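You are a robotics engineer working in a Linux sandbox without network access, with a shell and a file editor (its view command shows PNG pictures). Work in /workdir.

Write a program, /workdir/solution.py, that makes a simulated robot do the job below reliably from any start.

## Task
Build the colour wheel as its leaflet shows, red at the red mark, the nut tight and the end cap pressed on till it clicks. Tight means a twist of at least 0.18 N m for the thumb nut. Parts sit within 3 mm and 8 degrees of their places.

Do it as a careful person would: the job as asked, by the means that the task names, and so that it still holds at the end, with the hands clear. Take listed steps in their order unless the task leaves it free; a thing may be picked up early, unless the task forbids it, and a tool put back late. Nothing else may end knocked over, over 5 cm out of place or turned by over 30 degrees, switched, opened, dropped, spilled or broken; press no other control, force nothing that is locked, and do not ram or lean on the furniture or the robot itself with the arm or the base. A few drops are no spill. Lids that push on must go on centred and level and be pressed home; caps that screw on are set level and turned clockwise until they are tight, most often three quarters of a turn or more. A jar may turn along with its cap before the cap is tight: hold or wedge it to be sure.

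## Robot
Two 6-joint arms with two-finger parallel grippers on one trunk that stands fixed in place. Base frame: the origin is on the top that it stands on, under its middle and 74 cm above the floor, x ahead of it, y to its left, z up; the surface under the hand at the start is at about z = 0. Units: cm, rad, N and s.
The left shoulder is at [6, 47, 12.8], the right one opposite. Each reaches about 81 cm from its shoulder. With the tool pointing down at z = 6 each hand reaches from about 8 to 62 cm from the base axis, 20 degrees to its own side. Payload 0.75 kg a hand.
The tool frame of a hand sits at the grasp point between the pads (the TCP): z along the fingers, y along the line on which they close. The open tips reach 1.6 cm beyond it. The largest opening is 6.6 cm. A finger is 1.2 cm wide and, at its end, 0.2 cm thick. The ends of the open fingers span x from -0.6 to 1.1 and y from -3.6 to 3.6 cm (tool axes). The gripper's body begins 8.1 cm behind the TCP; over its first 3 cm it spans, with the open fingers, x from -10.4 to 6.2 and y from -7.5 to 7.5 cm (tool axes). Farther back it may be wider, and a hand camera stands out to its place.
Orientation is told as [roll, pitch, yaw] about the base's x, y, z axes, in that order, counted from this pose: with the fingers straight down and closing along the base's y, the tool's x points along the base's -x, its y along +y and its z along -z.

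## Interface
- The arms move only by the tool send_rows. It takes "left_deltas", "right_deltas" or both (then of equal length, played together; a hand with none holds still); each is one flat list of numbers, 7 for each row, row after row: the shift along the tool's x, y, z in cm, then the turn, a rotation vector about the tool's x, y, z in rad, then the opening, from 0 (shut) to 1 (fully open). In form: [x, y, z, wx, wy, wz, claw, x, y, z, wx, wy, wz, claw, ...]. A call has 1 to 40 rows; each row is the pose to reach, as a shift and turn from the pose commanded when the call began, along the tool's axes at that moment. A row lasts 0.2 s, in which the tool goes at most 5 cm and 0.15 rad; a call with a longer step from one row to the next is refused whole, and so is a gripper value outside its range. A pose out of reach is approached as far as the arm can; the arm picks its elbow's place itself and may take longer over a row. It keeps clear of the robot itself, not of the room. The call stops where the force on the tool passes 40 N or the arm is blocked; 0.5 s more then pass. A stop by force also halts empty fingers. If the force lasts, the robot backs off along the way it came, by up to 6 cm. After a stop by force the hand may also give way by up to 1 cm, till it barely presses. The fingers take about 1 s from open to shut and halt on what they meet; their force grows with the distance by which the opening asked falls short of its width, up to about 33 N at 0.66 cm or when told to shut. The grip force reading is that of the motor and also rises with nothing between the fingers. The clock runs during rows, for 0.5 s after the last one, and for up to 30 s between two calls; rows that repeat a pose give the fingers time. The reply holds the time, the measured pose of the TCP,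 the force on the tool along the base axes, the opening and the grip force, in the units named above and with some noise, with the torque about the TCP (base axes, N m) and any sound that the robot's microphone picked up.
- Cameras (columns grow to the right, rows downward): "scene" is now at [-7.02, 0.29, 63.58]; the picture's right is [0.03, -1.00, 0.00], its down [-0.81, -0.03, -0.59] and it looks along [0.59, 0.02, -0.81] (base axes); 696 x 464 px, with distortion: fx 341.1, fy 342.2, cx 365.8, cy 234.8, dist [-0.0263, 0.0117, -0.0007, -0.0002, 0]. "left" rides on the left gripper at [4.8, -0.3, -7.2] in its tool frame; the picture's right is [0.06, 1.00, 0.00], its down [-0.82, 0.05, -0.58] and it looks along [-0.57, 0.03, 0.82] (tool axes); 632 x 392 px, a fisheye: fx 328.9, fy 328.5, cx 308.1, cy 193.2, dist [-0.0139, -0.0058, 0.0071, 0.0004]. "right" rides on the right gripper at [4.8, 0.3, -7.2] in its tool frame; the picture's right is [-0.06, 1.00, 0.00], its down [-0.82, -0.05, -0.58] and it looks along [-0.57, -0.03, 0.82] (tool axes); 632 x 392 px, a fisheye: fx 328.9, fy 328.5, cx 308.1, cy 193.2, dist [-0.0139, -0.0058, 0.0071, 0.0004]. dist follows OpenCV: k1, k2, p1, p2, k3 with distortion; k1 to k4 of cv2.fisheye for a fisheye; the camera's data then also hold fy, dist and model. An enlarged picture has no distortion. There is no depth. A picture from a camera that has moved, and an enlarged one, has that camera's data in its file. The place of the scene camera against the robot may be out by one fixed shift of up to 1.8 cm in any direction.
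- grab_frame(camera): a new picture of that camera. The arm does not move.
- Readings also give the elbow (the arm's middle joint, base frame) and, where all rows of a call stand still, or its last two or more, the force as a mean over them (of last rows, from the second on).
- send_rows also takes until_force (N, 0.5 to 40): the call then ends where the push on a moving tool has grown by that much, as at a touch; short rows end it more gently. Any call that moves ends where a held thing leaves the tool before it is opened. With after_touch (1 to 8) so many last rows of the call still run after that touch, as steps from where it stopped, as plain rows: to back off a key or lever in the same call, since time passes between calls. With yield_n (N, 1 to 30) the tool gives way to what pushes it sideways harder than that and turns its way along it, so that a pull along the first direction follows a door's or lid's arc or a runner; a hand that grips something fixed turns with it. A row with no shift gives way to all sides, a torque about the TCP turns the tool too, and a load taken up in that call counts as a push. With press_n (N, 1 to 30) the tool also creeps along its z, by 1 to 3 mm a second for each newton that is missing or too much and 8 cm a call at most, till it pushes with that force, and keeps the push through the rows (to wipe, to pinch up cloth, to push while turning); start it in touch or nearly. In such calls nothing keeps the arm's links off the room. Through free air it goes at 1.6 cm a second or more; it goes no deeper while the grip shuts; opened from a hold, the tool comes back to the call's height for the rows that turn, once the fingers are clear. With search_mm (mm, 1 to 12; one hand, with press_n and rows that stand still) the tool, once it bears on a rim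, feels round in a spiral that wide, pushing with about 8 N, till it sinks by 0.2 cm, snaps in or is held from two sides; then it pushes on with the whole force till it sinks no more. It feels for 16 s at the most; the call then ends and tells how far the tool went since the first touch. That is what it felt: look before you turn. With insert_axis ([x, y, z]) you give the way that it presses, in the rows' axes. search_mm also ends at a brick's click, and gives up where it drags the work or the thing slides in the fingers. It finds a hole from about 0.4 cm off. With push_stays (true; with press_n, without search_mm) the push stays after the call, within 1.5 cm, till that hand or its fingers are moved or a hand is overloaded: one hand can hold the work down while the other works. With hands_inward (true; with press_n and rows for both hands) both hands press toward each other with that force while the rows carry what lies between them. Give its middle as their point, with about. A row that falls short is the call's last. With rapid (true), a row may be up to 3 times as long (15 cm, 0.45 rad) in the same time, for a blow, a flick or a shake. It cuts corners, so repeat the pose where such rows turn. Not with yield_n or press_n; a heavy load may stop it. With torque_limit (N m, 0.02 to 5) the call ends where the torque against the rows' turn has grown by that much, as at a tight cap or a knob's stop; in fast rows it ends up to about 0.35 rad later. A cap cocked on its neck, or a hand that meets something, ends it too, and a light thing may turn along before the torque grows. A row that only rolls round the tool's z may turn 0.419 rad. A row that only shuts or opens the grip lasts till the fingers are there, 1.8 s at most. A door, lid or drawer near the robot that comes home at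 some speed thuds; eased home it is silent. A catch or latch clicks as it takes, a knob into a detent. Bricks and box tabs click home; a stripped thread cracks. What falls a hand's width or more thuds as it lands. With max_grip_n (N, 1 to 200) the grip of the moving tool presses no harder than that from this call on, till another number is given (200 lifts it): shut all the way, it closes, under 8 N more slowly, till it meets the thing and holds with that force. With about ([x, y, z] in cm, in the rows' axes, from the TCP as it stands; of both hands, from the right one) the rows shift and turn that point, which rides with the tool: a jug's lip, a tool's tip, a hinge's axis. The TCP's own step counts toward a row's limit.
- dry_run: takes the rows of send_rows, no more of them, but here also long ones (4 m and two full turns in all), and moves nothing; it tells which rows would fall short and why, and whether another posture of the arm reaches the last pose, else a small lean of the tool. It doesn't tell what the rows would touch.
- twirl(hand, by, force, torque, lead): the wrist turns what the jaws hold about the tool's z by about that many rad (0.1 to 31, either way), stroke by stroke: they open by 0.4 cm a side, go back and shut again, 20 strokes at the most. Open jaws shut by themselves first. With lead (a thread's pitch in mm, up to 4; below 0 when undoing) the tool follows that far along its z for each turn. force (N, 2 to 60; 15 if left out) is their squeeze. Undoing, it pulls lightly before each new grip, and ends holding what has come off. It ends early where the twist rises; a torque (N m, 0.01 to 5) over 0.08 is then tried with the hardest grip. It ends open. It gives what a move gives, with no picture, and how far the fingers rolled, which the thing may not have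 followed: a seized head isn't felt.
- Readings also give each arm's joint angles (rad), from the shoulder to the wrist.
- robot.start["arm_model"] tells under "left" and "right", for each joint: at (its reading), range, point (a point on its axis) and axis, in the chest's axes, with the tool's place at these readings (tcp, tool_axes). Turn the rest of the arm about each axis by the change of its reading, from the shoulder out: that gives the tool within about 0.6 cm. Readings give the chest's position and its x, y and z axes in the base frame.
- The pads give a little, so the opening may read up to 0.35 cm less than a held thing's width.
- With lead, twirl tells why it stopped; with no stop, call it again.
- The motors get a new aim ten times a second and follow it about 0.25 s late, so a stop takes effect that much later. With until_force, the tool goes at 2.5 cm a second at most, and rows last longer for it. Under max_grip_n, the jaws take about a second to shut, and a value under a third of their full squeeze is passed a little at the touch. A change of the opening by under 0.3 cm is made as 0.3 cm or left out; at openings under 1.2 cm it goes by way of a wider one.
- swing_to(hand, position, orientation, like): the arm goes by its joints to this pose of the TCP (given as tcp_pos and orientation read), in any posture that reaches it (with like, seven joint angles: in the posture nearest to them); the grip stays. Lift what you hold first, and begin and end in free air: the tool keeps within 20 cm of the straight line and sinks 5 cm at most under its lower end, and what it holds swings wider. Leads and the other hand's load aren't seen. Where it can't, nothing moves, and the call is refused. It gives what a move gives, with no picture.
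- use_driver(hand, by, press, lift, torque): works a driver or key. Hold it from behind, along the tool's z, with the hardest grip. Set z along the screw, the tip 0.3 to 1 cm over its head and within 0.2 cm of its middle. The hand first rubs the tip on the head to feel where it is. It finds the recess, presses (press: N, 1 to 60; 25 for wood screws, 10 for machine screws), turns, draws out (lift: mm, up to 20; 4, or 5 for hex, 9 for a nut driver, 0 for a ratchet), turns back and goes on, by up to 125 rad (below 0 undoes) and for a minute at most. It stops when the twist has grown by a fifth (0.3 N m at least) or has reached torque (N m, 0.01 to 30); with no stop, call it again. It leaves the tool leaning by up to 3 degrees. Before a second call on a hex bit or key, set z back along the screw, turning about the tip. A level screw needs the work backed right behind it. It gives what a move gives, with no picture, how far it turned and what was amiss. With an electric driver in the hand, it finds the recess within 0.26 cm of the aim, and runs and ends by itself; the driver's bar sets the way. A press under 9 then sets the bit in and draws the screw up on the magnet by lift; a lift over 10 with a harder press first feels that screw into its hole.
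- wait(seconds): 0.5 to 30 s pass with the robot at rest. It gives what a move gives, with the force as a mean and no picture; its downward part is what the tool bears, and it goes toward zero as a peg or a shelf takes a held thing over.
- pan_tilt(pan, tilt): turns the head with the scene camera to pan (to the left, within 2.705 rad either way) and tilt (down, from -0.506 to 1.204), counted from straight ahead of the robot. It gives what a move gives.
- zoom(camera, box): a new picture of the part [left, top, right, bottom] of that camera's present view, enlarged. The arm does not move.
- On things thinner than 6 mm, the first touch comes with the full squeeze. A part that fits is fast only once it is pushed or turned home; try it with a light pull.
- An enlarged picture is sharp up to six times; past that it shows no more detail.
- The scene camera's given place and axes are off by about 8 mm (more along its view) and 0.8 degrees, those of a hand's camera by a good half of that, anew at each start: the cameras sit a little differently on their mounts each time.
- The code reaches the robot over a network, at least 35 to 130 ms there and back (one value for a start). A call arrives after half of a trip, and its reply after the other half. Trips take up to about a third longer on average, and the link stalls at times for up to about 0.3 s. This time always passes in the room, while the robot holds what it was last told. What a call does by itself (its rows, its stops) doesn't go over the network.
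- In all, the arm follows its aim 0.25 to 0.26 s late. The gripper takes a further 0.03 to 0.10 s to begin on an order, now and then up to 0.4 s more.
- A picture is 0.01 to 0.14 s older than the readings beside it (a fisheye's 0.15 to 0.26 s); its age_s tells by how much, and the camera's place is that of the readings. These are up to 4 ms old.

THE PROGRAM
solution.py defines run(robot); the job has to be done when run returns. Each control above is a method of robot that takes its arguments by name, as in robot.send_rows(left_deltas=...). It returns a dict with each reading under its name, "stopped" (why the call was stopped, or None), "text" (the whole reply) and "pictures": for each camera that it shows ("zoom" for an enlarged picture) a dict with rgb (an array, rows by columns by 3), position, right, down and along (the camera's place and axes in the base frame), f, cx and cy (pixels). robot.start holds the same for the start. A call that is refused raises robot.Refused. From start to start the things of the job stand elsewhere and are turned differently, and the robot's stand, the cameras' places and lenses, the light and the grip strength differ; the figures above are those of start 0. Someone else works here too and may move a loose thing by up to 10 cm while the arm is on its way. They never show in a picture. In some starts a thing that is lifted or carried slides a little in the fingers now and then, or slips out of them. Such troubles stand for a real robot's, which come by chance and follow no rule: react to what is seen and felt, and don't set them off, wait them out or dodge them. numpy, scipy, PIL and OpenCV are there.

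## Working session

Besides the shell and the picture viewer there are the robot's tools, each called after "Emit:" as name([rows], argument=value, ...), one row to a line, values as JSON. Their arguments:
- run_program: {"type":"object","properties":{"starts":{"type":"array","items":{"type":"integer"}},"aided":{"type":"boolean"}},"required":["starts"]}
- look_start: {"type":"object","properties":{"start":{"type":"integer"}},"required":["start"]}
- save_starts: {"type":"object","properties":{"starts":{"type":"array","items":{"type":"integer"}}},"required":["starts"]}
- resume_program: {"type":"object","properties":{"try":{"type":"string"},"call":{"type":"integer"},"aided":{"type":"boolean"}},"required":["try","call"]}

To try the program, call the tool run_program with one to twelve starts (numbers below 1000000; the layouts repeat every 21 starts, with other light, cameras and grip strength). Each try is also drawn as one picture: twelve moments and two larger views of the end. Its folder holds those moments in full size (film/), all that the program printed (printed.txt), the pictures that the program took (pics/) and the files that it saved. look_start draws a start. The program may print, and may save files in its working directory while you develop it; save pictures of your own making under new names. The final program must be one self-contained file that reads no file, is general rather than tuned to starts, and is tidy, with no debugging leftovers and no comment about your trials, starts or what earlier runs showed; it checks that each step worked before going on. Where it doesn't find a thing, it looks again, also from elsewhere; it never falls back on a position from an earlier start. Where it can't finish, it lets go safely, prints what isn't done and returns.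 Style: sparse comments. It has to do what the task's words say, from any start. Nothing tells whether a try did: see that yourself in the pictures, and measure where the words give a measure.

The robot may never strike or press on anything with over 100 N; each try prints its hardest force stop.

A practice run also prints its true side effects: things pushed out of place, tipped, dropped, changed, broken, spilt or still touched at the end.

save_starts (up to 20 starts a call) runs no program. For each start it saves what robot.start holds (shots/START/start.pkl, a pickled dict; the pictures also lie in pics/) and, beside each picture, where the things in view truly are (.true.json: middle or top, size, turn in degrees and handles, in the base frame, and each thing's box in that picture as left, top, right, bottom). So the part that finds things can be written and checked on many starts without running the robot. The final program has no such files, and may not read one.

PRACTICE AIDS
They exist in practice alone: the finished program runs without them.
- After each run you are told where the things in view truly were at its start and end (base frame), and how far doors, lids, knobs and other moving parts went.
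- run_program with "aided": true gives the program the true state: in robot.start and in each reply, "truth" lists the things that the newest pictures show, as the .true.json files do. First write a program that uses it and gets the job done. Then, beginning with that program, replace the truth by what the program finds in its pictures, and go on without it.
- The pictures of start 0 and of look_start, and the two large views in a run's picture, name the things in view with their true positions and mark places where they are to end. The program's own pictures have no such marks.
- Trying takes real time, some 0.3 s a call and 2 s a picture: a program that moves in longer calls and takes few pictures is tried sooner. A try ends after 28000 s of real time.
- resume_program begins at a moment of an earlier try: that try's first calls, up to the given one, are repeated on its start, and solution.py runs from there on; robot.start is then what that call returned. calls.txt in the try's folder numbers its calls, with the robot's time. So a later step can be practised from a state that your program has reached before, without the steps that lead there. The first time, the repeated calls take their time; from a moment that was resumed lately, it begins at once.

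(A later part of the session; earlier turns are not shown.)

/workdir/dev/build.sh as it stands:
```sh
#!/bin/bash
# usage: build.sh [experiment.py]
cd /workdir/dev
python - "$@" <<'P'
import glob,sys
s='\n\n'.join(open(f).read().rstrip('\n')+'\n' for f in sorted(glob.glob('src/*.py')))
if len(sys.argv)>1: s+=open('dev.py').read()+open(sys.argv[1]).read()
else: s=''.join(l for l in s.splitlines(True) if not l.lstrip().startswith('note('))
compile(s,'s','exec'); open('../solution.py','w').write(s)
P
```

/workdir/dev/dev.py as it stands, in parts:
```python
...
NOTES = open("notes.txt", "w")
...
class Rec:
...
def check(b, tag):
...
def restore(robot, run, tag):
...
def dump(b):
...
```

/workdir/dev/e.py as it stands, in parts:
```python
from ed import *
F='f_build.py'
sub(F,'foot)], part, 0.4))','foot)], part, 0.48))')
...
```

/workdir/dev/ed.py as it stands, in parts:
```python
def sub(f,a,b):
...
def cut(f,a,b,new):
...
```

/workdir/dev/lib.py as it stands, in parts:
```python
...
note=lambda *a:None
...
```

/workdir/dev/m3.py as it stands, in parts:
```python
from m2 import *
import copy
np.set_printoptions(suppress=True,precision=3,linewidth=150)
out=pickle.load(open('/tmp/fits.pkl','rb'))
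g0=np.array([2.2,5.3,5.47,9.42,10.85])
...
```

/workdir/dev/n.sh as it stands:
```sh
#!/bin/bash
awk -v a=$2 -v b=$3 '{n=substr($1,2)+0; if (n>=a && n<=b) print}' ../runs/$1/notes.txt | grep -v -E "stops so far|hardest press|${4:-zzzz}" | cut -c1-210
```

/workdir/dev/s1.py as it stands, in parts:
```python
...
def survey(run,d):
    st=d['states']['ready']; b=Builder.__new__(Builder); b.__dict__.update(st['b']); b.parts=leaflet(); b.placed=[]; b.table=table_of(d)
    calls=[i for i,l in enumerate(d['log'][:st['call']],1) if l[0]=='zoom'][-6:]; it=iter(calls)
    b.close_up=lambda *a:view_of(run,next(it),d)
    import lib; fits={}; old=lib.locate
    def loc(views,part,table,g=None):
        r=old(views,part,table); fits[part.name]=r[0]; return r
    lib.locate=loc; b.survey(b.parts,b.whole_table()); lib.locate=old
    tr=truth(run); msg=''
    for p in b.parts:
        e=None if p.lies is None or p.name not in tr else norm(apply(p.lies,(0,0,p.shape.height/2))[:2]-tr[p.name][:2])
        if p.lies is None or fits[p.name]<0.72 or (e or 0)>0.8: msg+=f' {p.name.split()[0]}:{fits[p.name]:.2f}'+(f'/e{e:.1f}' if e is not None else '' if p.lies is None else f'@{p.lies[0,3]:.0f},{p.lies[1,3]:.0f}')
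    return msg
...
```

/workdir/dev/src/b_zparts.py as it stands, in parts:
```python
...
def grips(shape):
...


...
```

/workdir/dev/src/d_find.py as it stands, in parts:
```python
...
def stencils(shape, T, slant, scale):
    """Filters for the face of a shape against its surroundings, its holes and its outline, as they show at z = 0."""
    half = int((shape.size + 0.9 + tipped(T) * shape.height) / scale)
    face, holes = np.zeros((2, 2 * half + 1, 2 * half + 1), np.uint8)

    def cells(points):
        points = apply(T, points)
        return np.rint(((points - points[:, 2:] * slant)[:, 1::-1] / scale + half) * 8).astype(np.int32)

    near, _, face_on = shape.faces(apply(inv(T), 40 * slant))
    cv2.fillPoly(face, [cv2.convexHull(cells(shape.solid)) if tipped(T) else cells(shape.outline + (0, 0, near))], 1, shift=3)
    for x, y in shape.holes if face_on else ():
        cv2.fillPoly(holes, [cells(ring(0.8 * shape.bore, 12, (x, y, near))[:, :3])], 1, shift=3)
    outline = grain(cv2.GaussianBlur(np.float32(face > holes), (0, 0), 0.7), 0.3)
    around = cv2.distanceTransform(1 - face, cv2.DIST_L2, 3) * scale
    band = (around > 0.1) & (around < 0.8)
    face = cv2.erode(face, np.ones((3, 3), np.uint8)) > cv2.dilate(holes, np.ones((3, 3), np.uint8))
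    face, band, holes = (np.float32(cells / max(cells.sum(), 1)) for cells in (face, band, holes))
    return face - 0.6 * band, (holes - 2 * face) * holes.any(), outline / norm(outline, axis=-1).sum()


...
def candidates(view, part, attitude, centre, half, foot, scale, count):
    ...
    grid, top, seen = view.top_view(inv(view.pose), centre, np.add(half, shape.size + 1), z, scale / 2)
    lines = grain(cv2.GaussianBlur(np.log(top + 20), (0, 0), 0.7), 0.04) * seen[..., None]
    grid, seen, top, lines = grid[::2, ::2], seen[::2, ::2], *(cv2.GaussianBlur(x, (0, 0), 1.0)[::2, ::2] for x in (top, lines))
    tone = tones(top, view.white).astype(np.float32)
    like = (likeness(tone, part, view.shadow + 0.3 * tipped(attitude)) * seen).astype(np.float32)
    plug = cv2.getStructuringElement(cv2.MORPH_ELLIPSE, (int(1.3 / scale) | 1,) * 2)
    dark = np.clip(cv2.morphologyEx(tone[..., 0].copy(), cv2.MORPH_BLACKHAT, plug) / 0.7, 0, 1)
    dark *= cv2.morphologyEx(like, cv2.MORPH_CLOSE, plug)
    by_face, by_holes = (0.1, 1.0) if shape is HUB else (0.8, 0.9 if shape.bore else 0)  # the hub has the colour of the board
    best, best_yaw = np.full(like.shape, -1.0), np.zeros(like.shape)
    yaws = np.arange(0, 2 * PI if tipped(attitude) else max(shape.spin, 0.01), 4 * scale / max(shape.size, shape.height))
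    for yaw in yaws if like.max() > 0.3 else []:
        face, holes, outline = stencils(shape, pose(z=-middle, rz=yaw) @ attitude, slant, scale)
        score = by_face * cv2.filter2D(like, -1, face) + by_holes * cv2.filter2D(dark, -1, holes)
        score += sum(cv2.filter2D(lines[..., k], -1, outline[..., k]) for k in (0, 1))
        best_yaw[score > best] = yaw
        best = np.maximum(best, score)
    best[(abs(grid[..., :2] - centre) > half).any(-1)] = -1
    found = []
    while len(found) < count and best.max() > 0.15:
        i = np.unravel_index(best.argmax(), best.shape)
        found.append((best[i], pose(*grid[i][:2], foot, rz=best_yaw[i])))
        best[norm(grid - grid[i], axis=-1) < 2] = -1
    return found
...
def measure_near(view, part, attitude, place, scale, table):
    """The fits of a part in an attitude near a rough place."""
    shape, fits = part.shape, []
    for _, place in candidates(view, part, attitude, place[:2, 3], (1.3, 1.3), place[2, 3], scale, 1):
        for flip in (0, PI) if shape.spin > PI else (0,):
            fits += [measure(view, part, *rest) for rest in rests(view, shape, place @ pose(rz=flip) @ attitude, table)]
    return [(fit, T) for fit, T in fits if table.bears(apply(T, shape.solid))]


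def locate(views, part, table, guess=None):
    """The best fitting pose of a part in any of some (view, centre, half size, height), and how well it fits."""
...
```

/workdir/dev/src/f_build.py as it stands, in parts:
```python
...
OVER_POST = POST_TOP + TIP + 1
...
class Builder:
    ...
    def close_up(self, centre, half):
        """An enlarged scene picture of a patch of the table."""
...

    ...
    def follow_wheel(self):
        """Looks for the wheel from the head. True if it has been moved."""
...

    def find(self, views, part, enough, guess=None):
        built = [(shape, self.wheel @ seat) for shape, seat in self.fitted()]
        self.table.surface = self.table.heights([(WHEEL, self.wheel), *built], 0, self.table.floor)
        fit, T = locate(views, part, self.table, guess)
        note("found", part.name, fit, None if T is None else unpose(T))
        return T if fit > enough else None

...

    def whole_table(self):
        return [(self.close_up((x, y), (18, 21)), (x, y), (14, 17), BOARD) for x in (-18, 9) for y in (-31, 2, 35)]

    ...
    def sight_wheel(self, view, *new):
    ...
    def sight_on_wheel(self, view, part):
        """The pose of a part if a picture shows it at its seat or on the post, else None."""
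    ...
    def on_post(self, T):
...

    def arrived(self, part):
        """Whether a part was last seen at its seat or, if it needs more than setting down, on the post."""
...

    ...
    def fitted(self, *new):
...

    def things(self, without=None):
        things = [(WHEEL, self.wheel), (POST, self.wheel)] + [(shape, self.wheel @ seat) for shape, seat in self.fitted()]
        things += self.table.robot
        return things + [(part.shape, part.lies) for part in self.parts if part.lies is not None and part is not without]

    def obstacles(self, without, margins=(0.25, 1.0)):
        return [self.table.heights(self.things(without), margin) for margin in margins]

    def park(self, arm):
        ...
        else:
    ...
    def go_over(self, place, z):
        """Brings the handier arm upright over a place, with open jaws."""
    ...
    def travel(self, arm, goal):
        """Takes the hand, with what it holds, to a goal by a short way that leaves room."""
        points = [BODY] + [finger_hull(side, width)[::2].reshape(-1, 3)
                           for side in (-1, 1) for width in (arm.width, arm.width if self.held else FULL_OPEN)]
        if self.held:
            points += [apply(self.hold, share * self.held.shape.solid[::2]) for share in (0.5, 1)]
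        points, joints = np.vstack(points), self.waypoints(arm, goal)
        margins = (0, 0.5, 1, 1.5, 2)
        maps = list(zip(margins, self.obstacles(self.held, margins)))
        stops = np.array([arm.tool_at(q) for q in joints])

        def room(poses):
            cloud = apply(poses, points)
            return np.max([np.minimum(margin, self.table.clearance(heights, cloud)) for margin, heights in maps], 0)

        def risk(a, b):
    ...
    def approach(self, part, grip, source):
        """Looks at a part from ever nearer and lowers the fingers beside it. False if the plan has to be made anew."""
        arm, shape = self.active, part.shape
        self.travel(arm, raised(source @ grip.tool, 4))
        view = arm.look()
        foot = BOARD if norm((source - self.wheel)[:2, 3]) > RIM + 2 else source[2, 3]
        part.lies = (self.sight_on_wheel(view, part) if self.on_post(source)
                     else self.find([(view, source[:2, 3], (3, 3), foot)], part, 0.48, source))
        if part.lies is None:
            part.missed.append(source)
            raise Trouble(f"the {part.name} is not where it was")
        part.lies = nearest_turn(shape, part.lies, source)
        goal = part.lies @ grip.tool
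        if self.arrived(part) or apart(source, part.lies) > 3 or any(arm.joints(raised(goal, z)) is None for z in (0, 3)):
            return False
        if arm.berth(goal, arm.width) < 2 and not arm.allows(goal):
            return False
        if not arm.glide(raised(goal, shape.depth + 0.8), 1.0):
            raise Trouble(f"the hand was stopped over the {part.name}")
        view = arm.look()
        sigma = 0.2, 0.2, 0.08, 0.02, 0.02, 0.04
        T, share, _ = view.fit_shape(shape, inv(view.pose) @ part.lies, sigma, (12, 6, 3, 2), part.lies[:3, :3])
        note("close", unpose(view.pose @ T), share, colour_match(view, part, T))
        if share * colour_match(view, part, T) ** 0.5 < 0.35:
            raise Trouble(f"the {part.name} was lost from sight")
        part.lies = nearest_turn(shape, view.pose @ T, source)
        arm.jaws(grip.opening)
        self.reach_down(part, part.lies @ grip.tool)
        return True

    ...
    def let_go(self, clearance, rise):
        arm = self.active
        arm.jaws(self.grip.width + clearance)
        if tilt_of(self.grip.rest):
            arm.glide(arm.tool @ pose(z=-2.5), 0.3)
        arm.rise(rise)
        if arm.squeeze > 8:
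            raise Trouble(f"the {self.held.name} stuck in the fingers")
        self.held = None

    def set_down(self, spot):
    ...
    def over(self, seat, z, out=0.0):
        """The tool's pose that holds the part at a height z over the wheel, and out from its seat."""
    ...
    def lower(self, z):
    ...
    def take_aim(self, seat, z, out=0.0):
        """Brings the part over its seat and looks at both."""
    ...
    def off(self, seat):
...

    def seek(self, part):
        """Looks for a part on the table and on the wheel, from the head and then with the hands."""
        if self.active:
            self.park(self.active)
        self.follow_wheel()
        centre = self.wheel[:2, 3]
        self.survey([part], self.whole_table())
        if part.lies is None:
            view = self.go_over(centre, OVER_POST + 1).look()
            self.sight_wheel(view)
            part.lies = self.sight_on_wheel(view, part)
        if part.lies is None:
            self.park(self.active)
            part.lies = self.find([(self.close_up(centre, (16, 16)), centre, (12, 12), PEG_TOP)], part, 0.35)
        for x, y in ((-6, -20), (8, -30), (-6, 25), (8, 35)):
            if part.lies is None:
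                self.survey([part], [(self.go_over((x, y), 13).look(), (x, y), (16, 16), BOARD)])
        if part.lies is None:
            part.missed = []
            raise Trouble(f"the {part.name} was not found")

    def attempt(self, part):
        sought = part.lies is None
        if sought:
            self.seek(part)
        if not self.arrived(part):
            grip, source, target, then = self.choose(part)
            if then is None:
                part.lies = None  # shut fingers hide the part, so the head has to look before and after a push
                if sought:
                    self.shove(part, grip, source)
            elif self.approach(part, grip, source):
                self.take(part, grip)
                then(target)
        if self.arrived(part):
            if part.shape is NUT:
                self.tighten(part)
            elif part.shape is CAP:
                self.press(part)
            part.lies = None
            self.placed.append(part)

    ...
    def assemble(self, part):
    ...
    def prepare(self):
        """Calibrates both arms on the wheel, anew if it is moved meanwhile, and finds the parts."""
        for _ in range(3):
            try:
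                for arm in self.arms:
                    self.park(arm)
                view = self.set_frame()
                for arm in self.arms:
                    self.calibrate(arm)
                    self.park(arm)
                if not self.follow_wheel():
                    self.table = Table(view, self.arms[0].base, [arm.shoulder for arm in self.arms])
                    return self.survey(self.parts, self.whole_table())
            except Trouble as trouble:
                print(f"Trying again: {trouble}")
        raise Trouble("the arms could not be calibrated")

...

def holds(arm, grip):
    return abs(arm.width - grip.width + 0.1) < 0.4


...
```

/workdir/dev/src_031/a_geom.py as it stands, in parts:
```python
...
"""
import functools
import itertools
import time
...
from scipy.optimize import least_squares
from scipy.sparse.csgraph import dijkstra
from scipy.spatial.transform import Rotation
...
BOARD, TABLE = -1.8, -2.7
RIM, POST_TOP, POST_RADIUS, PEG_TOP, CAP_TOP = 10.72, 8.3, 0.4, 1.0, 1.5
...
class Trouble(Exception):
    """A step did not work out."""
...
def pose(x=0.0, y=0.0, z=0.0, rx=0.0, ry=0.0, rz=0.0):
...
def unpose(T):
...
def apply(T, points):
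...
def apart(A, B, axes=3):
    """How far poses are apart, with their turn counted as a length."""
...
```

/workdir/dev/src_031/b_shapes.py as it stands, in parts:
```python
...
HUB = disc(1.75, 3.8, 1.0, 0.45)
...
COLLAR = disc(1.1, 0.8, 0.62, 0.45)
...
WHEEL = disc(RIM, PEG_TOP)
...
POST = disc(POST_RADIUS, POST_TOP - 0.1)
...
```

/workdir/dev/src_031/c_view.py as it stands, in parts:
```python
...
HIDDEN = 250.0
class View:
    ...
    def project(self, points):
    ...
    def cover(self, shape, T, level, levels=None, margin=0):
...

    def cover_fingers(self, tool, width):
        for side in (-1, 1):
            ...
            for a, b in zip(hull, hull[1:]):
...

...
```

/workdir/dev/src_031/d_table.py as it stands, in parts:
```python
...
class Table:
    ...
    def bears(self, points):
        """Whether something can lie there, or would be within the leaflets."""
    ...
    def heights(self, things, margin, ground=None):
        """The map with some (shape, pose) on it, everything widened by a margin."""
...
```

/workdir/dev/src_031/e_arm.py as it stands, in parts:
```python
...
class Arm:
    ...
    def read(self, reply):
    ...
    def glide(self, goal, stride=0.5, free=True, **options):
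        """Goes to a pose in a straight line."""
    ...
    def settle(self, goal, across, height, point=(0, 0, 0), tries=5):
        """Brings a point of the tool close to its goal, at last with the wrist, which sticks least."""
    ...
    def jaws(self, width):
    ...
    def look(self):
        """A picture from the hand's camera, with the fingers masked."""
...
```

View /tmp/a.png

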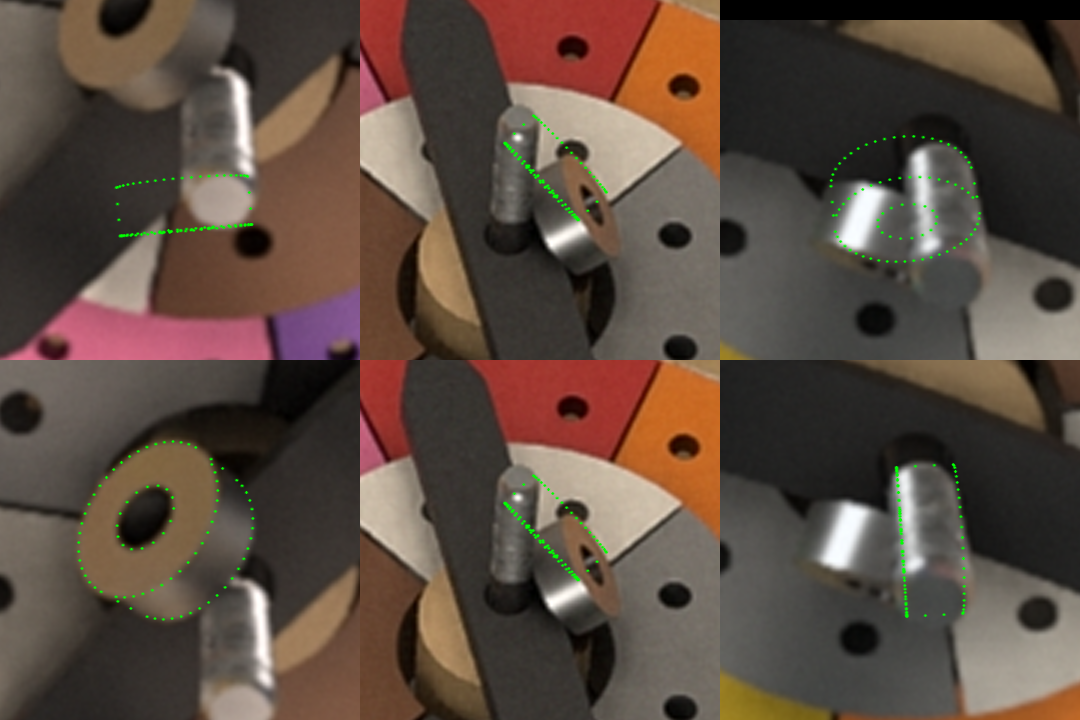

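```bash
cd /workdir/dev; export OMP_NUM_THREADS=1 OPENBLAS_NUM_THREADS=1; cat > e1.py <<'P'
from ed import *
sub('d_find.py','''    return [(fit, T) for fit, T in fits if table.bears(apply(T, shape.solid))]
''','''    return [(fit * open_face(view, T), T) for fit, T in fits if table.bears(apply(T, shape.solid))]


def open_face(view, T):
    """Less than 1 where a part at T shows edge on, as any two parallel lines might."""
    ray = (view.pose - T)[:3, 3]
    return np.interp(abs(ray @ T[:3, 2]) / norm(ray), (0.1, 0.3), (0.65, 1))
''')
cut('f_build.py','    def find(self, views','    def whole_table','''    def find(self, views, part, guess=None):
        """How well a part fits at its likeliest place in some views, and its pose there."""
        built = [(shape, self.wheel @ seat) for shape, seat in self.fitted()]
        self.table.surface = self.table.heights([(WHEEL, self.wheel), *built], 0, self.table.floor)
        for view, *_ in views:
            view.cover(POST, inv(view.pose) @ self.wheel, HIDDEN, margin=2)
        fit, T = locate(views, part, self.table, guess)
        note("found", part.name, fit, None if T is None else unpose(T))
        return fit, T

    def survey(self, part, views, on_wheel=False):
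        """Looks for a part, but not where other things are known to be or where it was sought in vain."""
        vain = [(part.shape, T) for T in part.missed if sum(apart(T, other, 2) < 3 for other in part.missed) > 1]
        known = self.loose(part) if on_wheel else self.things(part)
        views = [(view.without(known + vain), *rest) for view, *rest in views]
        return self.find(views, part)

''')
sub('c_view.py','''    def cover_fingers(self''','''    def without(self, things):
        """A copy in which some (shape, pose) are masked."""
        view = copy.copy(self)
        view.levels = self.levels.copy()
        for shape, T in things:
            view.cover(shape, inv(self.pose) @ T, HIDDEN, margin=2)
        return view

    def cover_fingers(self''')
sub('a_geom.py','import functools\n','import copy\nimport functools\n')
cut('f_build.py','    def things(self','    def obstacles','''    def loose(self, without):
        return [(part.shape, part.lies) for part in self.parts if part.lies is not None and part is not without]

    def things(self, without):
        built = [(shape, self.wheel @ seat) for shape, seat in self.fitted()]
        return [(WHEEL, self.wheel), (POST, self.wheel), *built, *self.table.robot, *self.loose(without)]

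''')
sub('f_build.py','''        part.lies = (self.sight_on_wheel(view, part) if self.on_post(source)
                     else self.find([(view, source[:2, 3], (3, 3), foot)], part, 0.48, source))
''','''        part.lies = (self.sight_on_wheel(view, part) if self.on_post(source)
                     else best_of([self.find([(view, source[:2, 3], (3, 3), foot)], part, source)], 0.48))
''')
cut('f_build.py','    def seek(self','    def attempt','''    def seek(self, part):
        """Looks for a part on the table and on the wheel, from the head and then with the hands."""
        if self.active:
            self.park(self.active)
        self.follow_wheel()
        centre = self.wheel[:2, 3]
        fits = [self.survey(part, self.whole_table())]
        if best_of(fits, 0.75) is None:
            fits.append(self.survey(part, [(self.close_up(centre, (16, 16)), centre, (12, 12), PEG_TOP)], True))
        if best_of(fits, 0.75) is None:
            view = self.go_over(centre, OVER_POST + 1).look()
            self.sight_wheel(view)
            fits.append(self.survey(part, [(view, centre, (10, 10), PEG_TOP)], True))
            seated = self.sight_on_wheel(view, part)
            fits.append((0.0 if seated is None else 0.7, seated))
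        for x, y in ((-6, -20), (8, -30), (-6, 25), (8, 35)):
            if best_of(fits, 0.35) is None:
                fits.append(self.survey(part, [(self.go_over((x, y), 13).look(), (x, y), (16, 16), BOARD)]))
        part.lies = best_of(fits, 0.35)
        if part.lies is None:
            part.missed = []
            raise Trouble(f"the {part.name} was not found")

''')
sub('f_build.py','''        if not self.arrived(part):
            grip, source''','''        if not self.arrived(part):
            part.last = part.lies
            grip, source''')
sub('f_build.py','''            raise Trouble(f"the {self.held.name} stuck in the fingers")
        self.held = None
''','''            raise Trouble(f"the {self.held.name} stuck in the fingers")
        self.held.last, self.held = arm.tool, None
''')
sub('f_build.py','''        if self.held:
            arm.jaws(0)
''','''        if self.held:
            self.held.last = arm.tool
            arm.jaws(0)
''')
sub('f_build.py','''                    return self.survey(self.parts, self.whole_table())
''','''                    views = self.whole_table()
                    for part in self.parts:
                        part.lies = best_of([self.survey(part, views)], 0.35)
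                    return
''')
sub('f_build.py','''def holds(arm, grip):''','''def best_of(fits, enough):
    fit, T = max(fits, key=first)
    return T if fit > enough else None


def holds(arm, grip):''')
P
python e1.py; grep -n "things(\|survey(\|\.find(" src/*.py; python - <<'P'
import re
s=open('s1.py').read()
s=s.replace("lib.locate=loc; b.survey(b.parts,b.whole_table()); lib.locate=old","lib.locate=loc; vs=b.whole_table(); t0=time.time()\n    for p in b.parts: p.lies=best_of([b.survey(p,vs)],.35)\n    lib.locate=old").replace("msg=''\n    for p in b.parts:\n        e=","msg=f'{time.time()-t0:.0f}s'\n    for p in b.parts:\n        e=")
open('s1.py','w').write(s)
P
(python s1.py s ../runs/031_start2* > /tmp/s_a.txt 2>&1 &) ; python s1.py s ../runs/031_start[34]* > /tmp/s_b.txt 2>&1; sleep 10; cat /tmp/s_a.txt /tmp/s_b.txt
```

```text
src/f_build.py:78:    def survey(self, part, views, on_wheel=False):
src/f_build.py:81:        known = self.loose(part) if on_wheel else self.things(part)
src/f_build.py:83:        return self.find(views, part)
src/f_build.py:177:    def things(self, without):
src/f_build.py:182:        return [self.table.heights(self.things(without), margin) for margin in margins]
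src/f_build.py:376:                     else best_of([self.find([(view, source[:2, 3], (3, 3), foot)], part, source)], 0.48))
src/f_build.py:685:        fits = [self.survey(part, self.whole_table())]
src/f_build.py:687:            fits.append(self.survey(part, [(self.close_up(centre, (16, 16)), centre, (12, 12), PEG_TOP)], True))
src/f_build.py:691:            fits.append(self.survey(part, [(view, centre, (10, 10), PEG_TOP)], True))
src/f_build.py:696:                fits.append(self.survey(part, [(self.go_over((x, y), 13).look(), (x, y), (16, 16), BOARD)]))
src/f_build.py:777:                        part.lies = best_of([self.survey(part, views)], 0.35)
031_start22 75s
031_start24 77s
031_start28 73s
031_start34 77s
031_start37 72s
031_start40 72s
```

```bash
cd /workdir/dev; export OMP_NUM_THREADS=1 OPENBLAS_NUM_THREADS=1; python -m cProfile -s cumtime s1.py s ../runs/031_start22 | head -45 | cut -c1-150
```

```text
031_start22 74s
         3385850 function calls (3367935 primitive calls) in 75.564 seconds

   Ordered by: cumulative time

   ncalls  tottime  percall  cumtime  percall filename:lineno(function)
    550/1    0.012    0.000   75.565   75.565 {built-in method builtins.exec}
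        1    0.003    0.003   75.565   75.565 s1.py:1(<module>)
        1    0.003    0.003   74.053   74.053 s1.py:14(survey)
       17    0.001    0.000   73.834    4.343 sol:1134(survey)
       17    0.006    0.000   67.197    3.953 sol:1124(find)
       17    0.000    0.000   62.064    3.651 s1.py:19(loc)
       17    0.022    0.001   62.064    3.651 sol:708(locate)
      119    1.098    0.009   59.878    0.503 sol:630(candidates)
     6056   52.092    0.009   52.092    0.009 {filter2D}
     2006    0.243    0.000   26.539    0.013 {built-in method builtins.sum}
     4542    0.056    0.000   26.164    0.006 sol:650(<genexpr>)
       17    0.004    0.000   23.452    1.380 sol:693(measure_near)
     1632    1.147    0.001   11.576    0.007 sol:424(cover)
   146960    1.030    0.000    8.839    0.000 sol:418(paint)
      102    0.019    0.000    6.636    0.065 sol:430(without)
   148924    2.815    0.000    4.429    0.000 sol:392(project)
       74    0.008    0.000    3.358    0.045 __init__.py:1(<module>)
     1514    0.357    0.000    3.146    0.002 sol:604(stencils)
   145164    2.346    0.000    2.346    0.000 {polylines}
   155096    1.998    0.000    2.042    0.000 sol:50(apply)
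       41    0.002    0.000    2.041    0.050 sol:671(measure)
       41    0.005    0.000    2.005    0.049 sol:520(fit_shape)
       41    0.377    0.009    2.000    0.049 sol:478(fit)
   154181    0.405    0.000    1.777    0.000 fromnumeric.py:2241(clip)
    680/2    0.010    0.000    1.496    0.748 <frozen importlib._bootstrap>:1349(_find_and_load)
    678/2    0.007    0.000    1.495    0.748 <frozen importlib._bootstrap>:1304(_find_and_load_unlocked)
    650/2    0.005    0.000    1.495    0.747 <frozen importlib._bootstrap>:911(_load_unlocked)
    528/2    0.003    0.000    1.495    0.747 <frozen importlib._bootstrap_external>:1017(exec_module)
   1613/5    0.015    0.000    1.493    0.299 <frozen importlib._bootstrap>:480(_call_with_frames_removed)
     1633    0.342    0.000    1.478    0.001 sol:598(grain)
        1    0.000    0.000    1.471    1.471 lib.py:1(<module>)
   154778    0.180    0.000    1.389    0.000 fromnumeric.py:51(_wrapfunc)
    20128    1.316    0.000    1.316    0.000 {method 'reduce' of 'numpy.ufunc' objects}
   151250    1.309    0.000    1.309    0.000 {fillPoly}
        1    0.000    0.000    1.290    1.290 sol:1(<module>)
      119    0.015    0.000    1.105    0.009 sol:446(top_view)
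  554/231    0.003    0.000    1.041    0.005 <frozen importlib._bootstrap>:1398(_handle_fromlist)
   150662    0.134    0.000    1.034    0.000 {method 'clip' of 'numpy.ndarray' objects}
   527/82    0.002    0.000    1.001    0.012 {built-in method builtins.__import__}
```

```bash
cd /workdir/dev; export OMP_NUM_THREADS=1 OPENBLAS_NUM_THREADS=1; cat > e1.py <<'P'
from ed import *
sub('d_find.py','''    return face - 0.6 * band, (holes - 2 * face) * holes.any(), outline / norm(outline, axis=-1).sum()''',
'''    by_face, by_holes = (0.1, 1.0) if shape is HUB else (0.8, 0.9)  # the hub has the colour of the board
    return np.dstack([by_face * (face - 0.6 * band), by_holes * (holes - 2 * face) * holes.any(),
                      outline / norm(outline, axis=-1).sum()]).astype(np.float32)''')
sub('d_find.py','''    by_face, by_holes = (0.1, 1.0) if shape is HUB else (0.8, 0.9 if shape.bore else 0)  # the hub has the colour of the board
''','''    cues = np.dstack([like, dark, lines]).astype(np.float32)
''')
cut('d_find.py','''        face, holes, outline = stencils''','''        best_yaw[score''','''        stencil = stencils(shape, pose(z=-middle, rz=yaw) @ attitude, slant, scale)
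        padded = cv2.copyMakeBorder(cues, *[len(stencil) // 2] * 4, cv2.BORDER_REFLECT)
        score = cv2.matchTemplate(padded, stencil, cv2.TM_CCORR)
''')
P
python e1.py; python -m cProfile -s cumtime s1.py s ../runs/031_start22 | head -22 | cut -c1-150
```

```text
031_start22 71s
         3404401 function calls (3386488 primitive calls) in 72.744 seconds

   Ordered by: cumulative time

   ncalls  tottime  percall  cumtime  percall filename:lineno(function)
    550/1    0.012    0.000   72.746   72.746 {built-in method builtins.exec}
        1    0.003    0.003   72.746   72.746 s1.py:1(<module>)
        1    0.001    0.001   71.275   71.275 s1.py:14(survey)
       17    0.001    0.000   71.086    4.182 sol:1136(survey)
       17    0.005    0.000   64.150    3.774 sol:1126(find)
       17    0.001    0.000   58.784    3.458 s1.py:19(loc)
       17    0.026    0.002   58.784    3.458 sol:710(locate)
      119    0.854    0.007   56.614    0.476 sol:632(candidates)
     1514   49.176    0.032   49.176    0.032 {matchTemplate}
       17    0.004    0.000   22.793    1.341 sol:695(measure_near)
     1632    1.257    0.001   12.092    0.007 sol:424(cover)
   146960    1.063    0.000    9.099    0.000 sol:418(paint)
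      102    0.024    0.000    6.935    0.068 sol:430(without)
   148924    2.934    0.000    4.654    0.000 sol:392(project)
       74    0.009    0.000    3.181    0.043 __init__.py:1(<module>)
     1514    0.361    0.000    3.121    0.002 sol:604(stencils)
```

```bash
cd /workdir/dev; export OMP_NUM_THREADS=1 OPENBLAS_NUM_THREADS=1; uptime; python - <<'P'
import cv2,numpy as np,time
from scipy.fft import rfft2,irfft2,next_fast_len
print(cv2.__version__,cv2.getNumThreads())
for n,k in ((120,27),(150,61),(300,61),(400,25)):
    a=np.random.rand(n,n,4).astype(np.float32); s=np.random.rand(k,k,4).astype(np.float32)
    t=time.time(); [cv2.matchTemplate(a,s,cv2.TM_CCORR) for _ in range(10)]; t1=time.time()-t
    N=(next_fast_len(n,True),)*2; A=rfft2(np.moveaxis(a,-1,0),N); t=time.time()
    for _ in range(10): irfft2((A*rfft2(np.moveaxis(s,-1,0),N).conj()).sum(0),N)
    print(n,k,t1*100,(time.time()-t)*100)
P
```

```text
 06:14:35 up 10:42,  0 users,  load average: 0.82, 1.05, 0.79
4.12.0 2
120 27 24.540066719055176 1.6068458557128906
150 61 37.45906352996826 2.087569236755371
300 61 71.09448909759521 5.896615982055664
400 25 151.77383422851562 9.22245979309082
```

```bash
cd /workdir/dev; export OMP_NUM_THREADS=1 OPENBLAS_NUM_THREADS=1; cat > e1.py <<'P'
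from ed import *
cut('d_find.py','''        padded = cv2.copy''','''        best_yaw[score''','''        score = fftconvolve(cues, stencil[::-1, ::-1], "same", (0, 1)).sum(-1)
''')
sub('a_geom.py','from scipy.sparse','from scipy.signal import fftconvolve\nfrom scipy.sparse')
sub('c_view.py','''        for shape, T in things:
            view.cover(shape, inv(self.pose) @ T, HIDDEN, margin=2)
''','''        for shape, T in things:
            T = inv(self.pose) @ T
            uv = self.project(apply(T, shape.solid))
            if (uv.max(0) > 0).all() and (uv.min(0) < self.size).all():
                view.cover(shape, T, HIDDEN, margin=2)
''')
sub('f_build.py','''        for view, *_ in views:
            view.cover(POST, inv(view.pose) @ self.wheel, HIDDEN, margin=2)
''','''        views = [(view.without([(POST, self.wheel)]), *rest) for view, *rest in views]
''')
P
python e1.py; python -m cProfile -s cumtime s1.py s ../runs/031_start22 | head -22 | cut -c1-150; (python s1.py s ../runs/031_start2[48]* ../runs/026* > /tmp/s_a.txt 2>&1 &) ; python s1.py s ../runs/031_start[34]* ../runs/025* > /tmp/s_b.txt 2>&1; sleep 10; cat /tmp/s_a.txt /tmp/s_b.txt
```

```text
031_start22 23s
         2718684 function calls (2694524 primitive calls) in 26.928 seconds

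   Ordered by: cumulative time

   ncalls  tottime  percall  cumtime  percall filename:lineno(function)
    903/1    0.124    0.000   26.932   26.932 {built-in method builtins.exec}
        1    0.003    0.003   26.931   26.931 s1.py:1(<module>)
        1    0.003    0.003   23.319   23.319 s1.py:14(survey)
       17    0.008    0.000   23.111    1.359 sol:1138(survey)
       17    0.004    0.000   20.709    1.218 sol:1129(find)
       17    0.000    0.000   19.305    1.136 s1.py:19(loc)
       17    0.042    0.002   19.305    1.136 sol:713(locate)
      119    0.873    0.007   16.787    0.141 sol:636(candidates)
       17    0.005    0.000    8.157    0.480 sol:698(measure_near)
     1514    0.123    0.000    7.622    0.005 _signaltools.py:615(fftconvolve)
       83    0.012    0.000    7.220    0.087 __init__.py:1(<module>)
     1514    0.471    0.000    7.095    0.005 _signaltools.py:511(_freq_domain_conv)
     4542    0.040    0.000    6.550    0.001 _backend.py:18(__ua_function__)
     4542    0.071    0.000    6.485    0.001 _basic_backend.py:52(_execute_nD)
     3028    0.012    0.000    4.111    0.001 _basic_backend.py:136(rfftn)
     3028    0.055    0.000    4.046    0.001 basic.py:157(r2cn)
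031_start24 19s
031_start28 19s
026_start13 19s
026_start14 19s
026_start16 18s
026_start18 17s
026_start19 20s
026_start8 18s
031_start34 20s
031_start37 19s
031_start40 19s
025_start10 19s
025_start11 18s
025_start12 20s
025_start15 18s
025_start23 20s
```

```bash
cd /workdir/dev; cat > x2.py <<'P'
def run(robot):
    b = restore(Rec(robot), "031_start37", 13)
    for g in grips(COLLAR): g.unfit = 0
    try:
        for i in (14, 15, 16):
            b.assemble(b.parts[i]); check(b, i)
        b.park(b.active)
    except Exception:
        traceback.print_exc(file=NOTES)
    dump(b); NOTES.flush()
P
./build.sh x2.py
```

```text
(no output)
```

Emit:
resume_program(try="031_start37", call=554)

```text
start 37: the program ran to its end; ended at 1621 s after 293 calls; force stops 0; side effects: none; picture: runs/032_start37/film.png
truly, at the start (base frame, cm): red colour block middle [13.0, -9.2, 0.8], turned -173.0 degrees; orange colour block middle [34.4, -43.5, 1.7], turned -7.0 degrees; yellow colour block middle [19.5, 11.9, 1.4], turned 158.0 degrees; green colour block middle [49.2, 25.0, 1.7], turned 89.0 degrees; teal colour block middle [33.5, -28.7, 1.7], turned -82.0 degrees; blue colour block middle [20.0, 24.2, 1.5], turned 97.0 degrees; purple colour block middle [14.5, -21.7, 0.8], turned -156.0 degrees; pink colour block middle [33.5, 31.3, 1.7], turned -95.0 degrees; white shade block middle [41.9, 17.3, 2.3], turned -96.0 degrees; grey shade block middle [48.2, -45.9, 2.3], turned -146.0 degrees; black shade block middle [45.5, 37.2, 2.3], turned 179.0 degrees; brown shade block middle [41.9, -26.7, 2.3], turned -83.0 degrees; wooden hub middle [47.8, 13.1, 2.8], turned -177.0 degrees; pointer middle [49.2, -4.7, 1.3], turned -87.0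 degrees; steel collar middle [43.0, 10.0, 1.3], turned 43.0 degrees; thumb nut middle [49.7, -22.1, 1.6], turned 96.0 degrees
truly, at the end (base frame, cm): red colour block middle [39.7, -5.2, 3.5], turned -92.0 degrees; orange colour block middle [37.5, -10.2, 3.5], turned -136.0 degrees; yellow colour block middle [32.3, -12.2, 3.5], turned 179.0 degrees; green colour block middle [27.3, -9.9, 3.5], turned 133.0 degrees; teal colour block middle [25.3, -4.8, 3.5], turned 89.0 degrees; blue colour block middle [27.5, 0.2, 3.5], turned 43.0 degrees; purple colour block middle [32.7, 2.2, 3.5], turned -1.0 degrees; pink colour block middle [37.8, 0.0, 3.5], turned -47.0 degrees; white shade block middle [36.0, -5.1, 4.1], turned -92.0 degrees; grey shade block middle [32.4, -8.4, 4.1], turned 178.0 degrees; black shade block middle [29.1, -4.9, 4.1], turned 89.0 degrees; brown shade block middle [32.6, -1.5, 4.1], turned -2.0 degrees; wooden hub middle [32.5, -5.0, 4.6], turned 154.0 degrees; pointer middle [32.5, -5.0, 6.9], turned 179.0 degrees; steel collar middle [32.5, -5.0, 7.7], turned 26.0 degrees; thumb nut middle [32.5, -5.0, 8.8], turned 41.0 degrees
Trying again: the left hand can't reach its goal
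Trying again: the end cap is not where it was
Trying again: the end cap is not where it was
Trying again: the end cap is not where it was
Trying again: the left hand can't reach its goal
Trying again: the left hand can't reach its goal
Trying again: the fingers did not get down beside the end cap
```

```bash
cd /workdir/dev; ./n.sh 032_start37 0 9999 "miss|way|bear|stroke" | head -120
```

```text
#557 plan collar 6.46 left [  0.02   0.     1.91   0.   -11.46   0.  ] [ 10.79  14.71  -1.8    0.02  -0.26 -44.93] [ -0.    0.    4.6   0.    0.  -60. ] fit 32.29
#560 found collar 0.88 [ 10.8   14.74  -1.82  -0.16   0.08 -44.33]
#562 close [ 10.81  14.78  -1.83  -0.01   0.17 -44.99] 0.92 0.85
#565 at grip [ 0.06 -0.04  0.15  0.16 -0.29 -0.08] -1.6
#566 width 2.11 19.8
#570 hold [ 0.06  0.01 -0.05 -0.16  0.3   0.  ] 0.98 62
#570 wheel [ 0.46 -0.8  -0.04 -0.02  0.1  -0.98] 0.86 203
#575 aimed [-0.1   0.02  8.42  0.21  0.19  0.07]
#576 in [-0.01 -0.02  7.84  0.26  0.01  0.  ] [8.3, -13.5, 1.8]
#576 searched [-0.01 -0.02  7.84  0.26  0.01  0.  ] [8.3, -13.5, 1.8]
#577 hold [-0.   -0.03  0.01  0.14  0.08  0.  ] 0.95 61
#577 wheel [ 0.43 -0.79 -0.06  0.02  0.15 -1.02] 0.91 211
#578 slid [ 0.08 -0.04  5.48 -0.13 -0.12  0.07] [-0.1, -1.3, 3.0]
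#579 slid [ 0.09 -0.03  4.51 -0.01 -0.35 -0.28] [1.7, -3.5, 7.4]
#580 wheel [ 0.45 -0.78 -0.07  0.05  0.11 -1.03] 0.81 160
#583 wheel [ 0.47 -0.81 -0.06  0.07  0.16 -1.02] 0.89 255
#583 on wheel collar [-0.    0.02  0.04 -0.27 -0.28 -0.07] 0.93 0.9
#583 CHECKPOINT 14
#586 plan thumb nut 3.02 right [0.3 0.  2.  0.  0.  0. ] [ 17.48 -17.39  -1.79   0.08  -0.04  90.49] [ 0.   0.   5.4  0.  -0.  60. ] fit 31.64
#589 found thumb nut 0.82 [ 17.5  -17.41  -1.75  -0.     0.48  89.78]
#591 close [ 17.51 -17.42  -1.77  -0.19   0.56  90.51] 0.93 0.82
#596 at grip [ 0.01  0.19  0.04 -0.58 -0.01 -0.03] -1.3
#597 width 2.89 19.8
#601 hold [ 0.01  0.03 -0.08 -0.04 -0.11 -0.  ] 0.94 60
#601 wheel [ 0.41 -0.8  -0.06  0.06  0.11 -0.82] 0.86 242
#606 aimed [ 0.01 -0.06  8.59  0.08 -0.2   0.01]
#607 in [-0.03  0.02  7.4   0.24 -0.14 -0.09] [1.0, 1.8, 2.5]
#607 searched [-0.03  0.02  7.4   0.24 -0.14 -0.09] [1.0, 1.8, 2.5]
#608 hold [-0.04 -0.02  0.03  0.08  0.71 -0.  ] 0.91 59
#608 wheel [ 0.41 -0.8  -0.04  0.08  0.02 -0.81] 0.87 244
#609 slid [ 0.01 -0.01  6.17  0.18 -0.44 -0.3 ] [6.5, 8.1, 2.3]
#610 wheel [ 0.39 -0.83 -0.04  0.08 -0.03 -0.76] 0.86 231
#613 wheel [ 0.38 -0.85 -0.03  0.07 -0.04 -0.77] 0.87 300
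#613 on wheel thumb nut [-0.   -0.03  0.85  0.03 -0.03 -0.  ] 0.88 0.86
#618 on wheel thumb nut [-0.06  0.03  0.82  0.06  0.04 -0.01] 0.85 0.94
#628 on wheel thumb nut [-0.   -0.02  0.67  0.16 -0.32 -0.04] 0.79 0.86
#628 on wheel thumb nut [ 0.   -0.01  0.69  0.24 -0.38 -0.04] 0.78 0.86
#637 on wheel thumb nut [-0.04 -0.02  0.52 -0.21 -0.26 -0.01] 0.84 0.89
#648 on wheel thumb nut [0.01 0.04 0.41 0.26 0.2  0.01] 0.84 0.87
#657 on wheel thumb nut [-0.04 -0.02  0.33  0.39  0.02  0.01] 0.81 0.85
#657 on wheel thumb nut [-0.04 -0.01  0.34  0.44 -0.03  0.01] 0.81 0.85
#669 on wheel thumb nut [ 0.01 -0.03  0.21  0.08 -0.28  0.02] 0.86 0.83
#680 on wheel thumb nut [ 0.    0.05  0.11  0.37  0.25 -0.02] 0.81 0.85
#680 on wheel thumb nut [ 0.01  0.05  0.12  0.35  0.14 -0.01] 0.81 0.85
#686 STOP stopped in row 13 (right hand): the torque grew by the amount asked; the commanded pose is now the measured one
#689 on wheel thumb nut [-0.01 -0.06  0.04  0.14 -0.05  0.01] 0.86 0.95
#699 tight [0.0, 0.31, 0.18, 0.17, 0.23, 0.04, 0.02] 0.11 [ 0.3  -0.49  0.06]
#702 CHECKPOINT 15
#705 plan end cap 6.87 left [  0.04   0.     2.08   0.   -11.46   0.  ] [17.57 23.04 -1.84 -0.01  0.02 -0.12] [  0.    0.    7.3  -0.    0.  -60. ] fit 33.09
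#708 found end cap 0.94 [17.46 23.1  -1.79 -0.14  0.13 -0.13]
#710 close [17.43 23.1  -1.76  0.02  0.04 -0.11] 0.95 0.94
#713 at grip [-0.16 -0.   -0.03  0.14 -0.31  0.2 ] 0.1
#714 width 1.4 19.9
#718 hold [ 0.03 -0.01  0.04  0.14  1.05  0.  ] 0.96 45
#718 wheel [ 0.37 -0.82 -0.03  0.04  0.08 -1.16] 0.85 211
#721 aimed [-0.07 -0.01  8.59 -0.36  0.36  0.23]
#722 in [ 0.3   0.02  8.34 -0.27 -0.73  0.22] [7.0, -13.3, 5.2]
#723 TEXT the left tool went since the first touch: [0.07, -0.12, -0.75]
#723 searched [ 0.57 -0.01  7.6  -0.32 -2.84  0.04] [1.8, -3.1, 3.1]
#724 hold [  0.05   0.19   0.26  -0.19 -24.25  -0.02] 0.48 24
#724 wheel [ 0.38 -0.81 -0.03  0.07  0.13 -1.27] 0.91 204
#724 TROUBLE the left hand can't reach its goal
#729 hold [ 0.17 -0.   -0.05  0.02 -8.38 -0.  ] 0.46 19
#731 set down [ 0.43  0.27  0.55  0.45 -1.3   0.77] 10.2
#737 plan end cap 6.63 right [  0.04   0.     2.08   0.   -11.46   0.  ] [ 0.38 11.66 -1.8  -1.48  0.09 75.77] [ 0.   0.   7.3 -0.   0.  60. ] fit 40.57
#740 found end cap 0.65 [  0.47  10.54  -1.18 -88.07   0.78  -0.76]
#743 plan end cap 2.7 left [ 1.22  0.    1.12  0.   65.89  0.  ] [  0.47  10.54  -1.18 -69.03 -66.68 -70.18] [ 0.  12.  -1.8  0.   0.  75. ] set_down 27.65
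#746 found end cap 0.54 [ 0.37 11.   -1.65 -0.34  0.09  0.28]
#747 plan end cap 7.35 left [ -0.18   0.     2.13   0.   -20.05   0.  ] [  0.37  11.    -1.65  -0.34  -0.15 -75.07] [  0.    0.    7.3  -0.   -0.  -75. ] fit 27.09
#750 found end cap 0.43 [ 0.46 10.91 -1.82  0.1  -0.02 -0.54]
#750 TROUBLE the end cap is not where it was
#755 follow [ 0.22 -0.73  0.2   0.18  0.21 -1.18] 0.82
#761 found end cap 0.68 [   0.77   11.6    -1.05  -25.09 -110.4   116.16]
#762 found end cap 0.79 [ -0.1   10.51  -0.42 -40.38 -10.05   0.47]
#763 plan end cap 10.9 left [  0.04   0.     2.08   0.   -11.46   0.  ] [  -0.1    10.51   -0.42  -13.76  -47.92 -113.34] [  0.    0.    7.3   0.    0.  -75. ] fit 24.22
#766 found end cap 0.25 [  0.12   8.99  -1.23 -84.51   3.1   -3.33]
#766 TROUBLE the end cap is not where it was
#771 follow [ 0.21 -0.73  0.22  0.26  0.2  -1.14] 0.83
#777 found end cap 0.68 [  0.34  10.58  -1.07 -89.07  18.64 -18.89]
#778 found end cap 0.8 [ -0.25  10.48  -0.23 -40.43  -8.74   0.77]
#779 plan end cap 7.04 left [ 0.55  0.    1.96  0.   11.46  0.  ] [ -0.25  10.48  -0.23 -24.74 -38.4  -84.96] [ 0.   0.   7.3  0.   0.  90. ] fit 25.39
#782 found end cap 0.59 [ 0.41 10.94 -1.74 -0.43  0.24 -0.15]
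#783 plan end cap 24.42 left [ -0.61   0.     2.12   0.   -35.52   0.  ] [  0.41  10.94  -1.74  -0.53  -0.15 -89.32] [ -8.   10.   -1.8  -0.   -0.  -90. ] set_down 25.77
#786 found end cap 0.46 [  0.2   10.95  -0.79 -79.45  49.78 -49.96]
#786 TROUBLE the end cap is not where it was
#791 follow [ 0.23 -0.73  0.2   0.29  0.15 -1.13] 0.83
#797 found end cap 0.18 [ 20.51 -41.46  -1.05 -88.65  -0.46   0.52]
#798 found end cap 0.49 [ -1.11   0.54   0.37 -12.59  -7.56  -0.1 ]
#803 wheel [ 0.33 -0.82 -0.08  0.01 -0.02 -1.03] 0.87 332
#803 found end cap 0.49 [  -2.58   -2.15    3.78  -41.73  100.73 -100.47]
#803 on wheel end cap [-0.21  0.23 -0.15 -0.24 -0.26  0.  ] 0.43 0.03
#803 on wheel end cap [-0.17  0.18  0.79 -0.41 -0.28  0.  ] 0.28 0.01
#804 plan end cap 81.56 right [0.3  0.   1.95 0.   0.   0.  ] [ -1.11   0.54   0.37  -8.97 -12.12 -44.85] [ 0.   0.   7.3 -0.   0.  60. ] fit 32.94
#807 found end cap 0.67 [ -3.89   0.54   3.1  -71.71 -52.74  58.04]
#809 TROUBLE the left hand can't reach its goal
#810 TROUBLE the left hand can't reach its goal
#812 plan end cap 20.96 left [ 1.24  0.    0.93  0.   74.48  0.  ] [ -3.89   0.54   3.1  -41.16 -73.95  18.7 ] [-10.    8.   -1.8   0.    0.   60. ] set_down 32.99
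#815 found end cap 0.55 [-2.66 -4.82  0.29 14.65 13.5   0.29]
#818 plan end cap 36.37 right [  0.04   0.     2.08   0.   -11.46   0.  ] [-2.66 -4.82  0.29 15.01 13.1   3.36] [ 0.   0.   7.3 -0.   0.  75. ] fit 24.77
#821 found end cap 0.62 [-4.02 -2.71  1.15 -8.49  8.74  0.23]
#822 plan end cap 59.28 right [ -0.18   0.     2.13   0.   -20.05   0.  ] [-4.02 -2.71  1.15 -0.93 13.22 80.21] [ 0.   0.   7.3 -0.   0.  75. ] fit 27.46
#825 found end cap 0.66 [-4.09 -2.53  1.    2.87 13.1  79.89]
#827 close [-4.08 -2.47  1.01  2.96 13.   79.76] 0.51 0.99
#831 at grip [-0.36 -0.28 -1.52  0.28 -1.11  0.62] 24.2
#832 TROUBLE the fingers did not get down beside the end cap
#836 plan end cap 61.9 right [ -0.18   0.     2.13   0.   -20.05   0.  ] [-4.08 -2.47  1.01  1.21 12.91 64.9 ] [ 0.   0.   7.3 -0.   0.  75. ] fit 27.19
#839 found end cap 0.51 [-4.34 -1.4   3.06 63.08 -7.74  0.72]
#840 plan end cap 34.22 right [ 1.17  0.    1.3   0.   57.3   0.  ] [ -4.34  -1.4    3.06  43.98 -54.08  78.57] [-10.  -10.   -1.8   0.    0.  -60. ] set_down 28.26
#843 found end cap 0.64 [  -3.25   -2.61    2.14  -40.54 -100.76  102.21]
#844 plan end cap 39.25 right [ 1.17  0.    1.3   0.   57.3   0.  ] [ -3.25  -2.61   2.14  55.45 -70.13  12.33] [ -8.  -12.   -1.8   0.    0.  -60. ] set_down 20.56
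#847 found end cap 0.58 [  -3.88   -3.92    4.9   -44.75 -101.75   98.6 ]
Traceback (most recent call last):
  File "solution.py", line 1958, in run
    b.assemble(b.parts[i]); check(b, i)
    ~~~~~~~~~~^^^^^^^^^^^^
  File "solution.py", line 1827, in assemble
    raise Trouble(f"the {part.name} could not be fitted")
<run_path>.Trouble: the end cap could not be fitted
```

```bash
cd /workdir/dev; cat > peck.py <<'P'
def pecks(b, seat):
    arm = b.active
    for k, (dx, dy) in enumerate([(x, y) for y in (0, .15, -.15) for x in (0, .12, -.12, .24, -.24, .36, -.36)] + [(0, 0)] * 5):
        if k % 7 == 0 or k > 20: b.take_aim(seat, POST_TOP + 1)
        s = seat @ pose(dx, dy)
        arm.glide(b.over(s, POST_TOP + 0.35), 0.3)
        arm.settle(b.over(s, POST_TOP + 0.35), 0.08, 0.25, b.hold[:3, 3], 4)
        a = b.off(seat); b.lower(POST_TOP - 0.05); c = b.off(seat); b.lower(POST_TOP - 0.45); e = b.off(seat)
        note("PECK", a[:3], c[:3], e[:3], np.degrees(e[3:] - a[3:]), arm.push, "SUNK" if e[2] < 8.08 else "")
        arm.glide(b.over(s, POST_TOP + 0.8), 0.3)
    raise KeyError
P
cat > x2.py <<'P'
exec(open("/workdir/dev/peck.py").read())
def run(robot):
    b = restore(Rec(robot), "032_start37", 15)
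    b.thread = lambda seat: pecks(b, seat)
    try:
        b.assemble(b.parts[16])
    except Exception:
        traceback.print_exc(file=NOTES)
    del b.thread
    dump(b); NOTES.flush()
P
./build.sh x2.py
```

```text
(no output)
```

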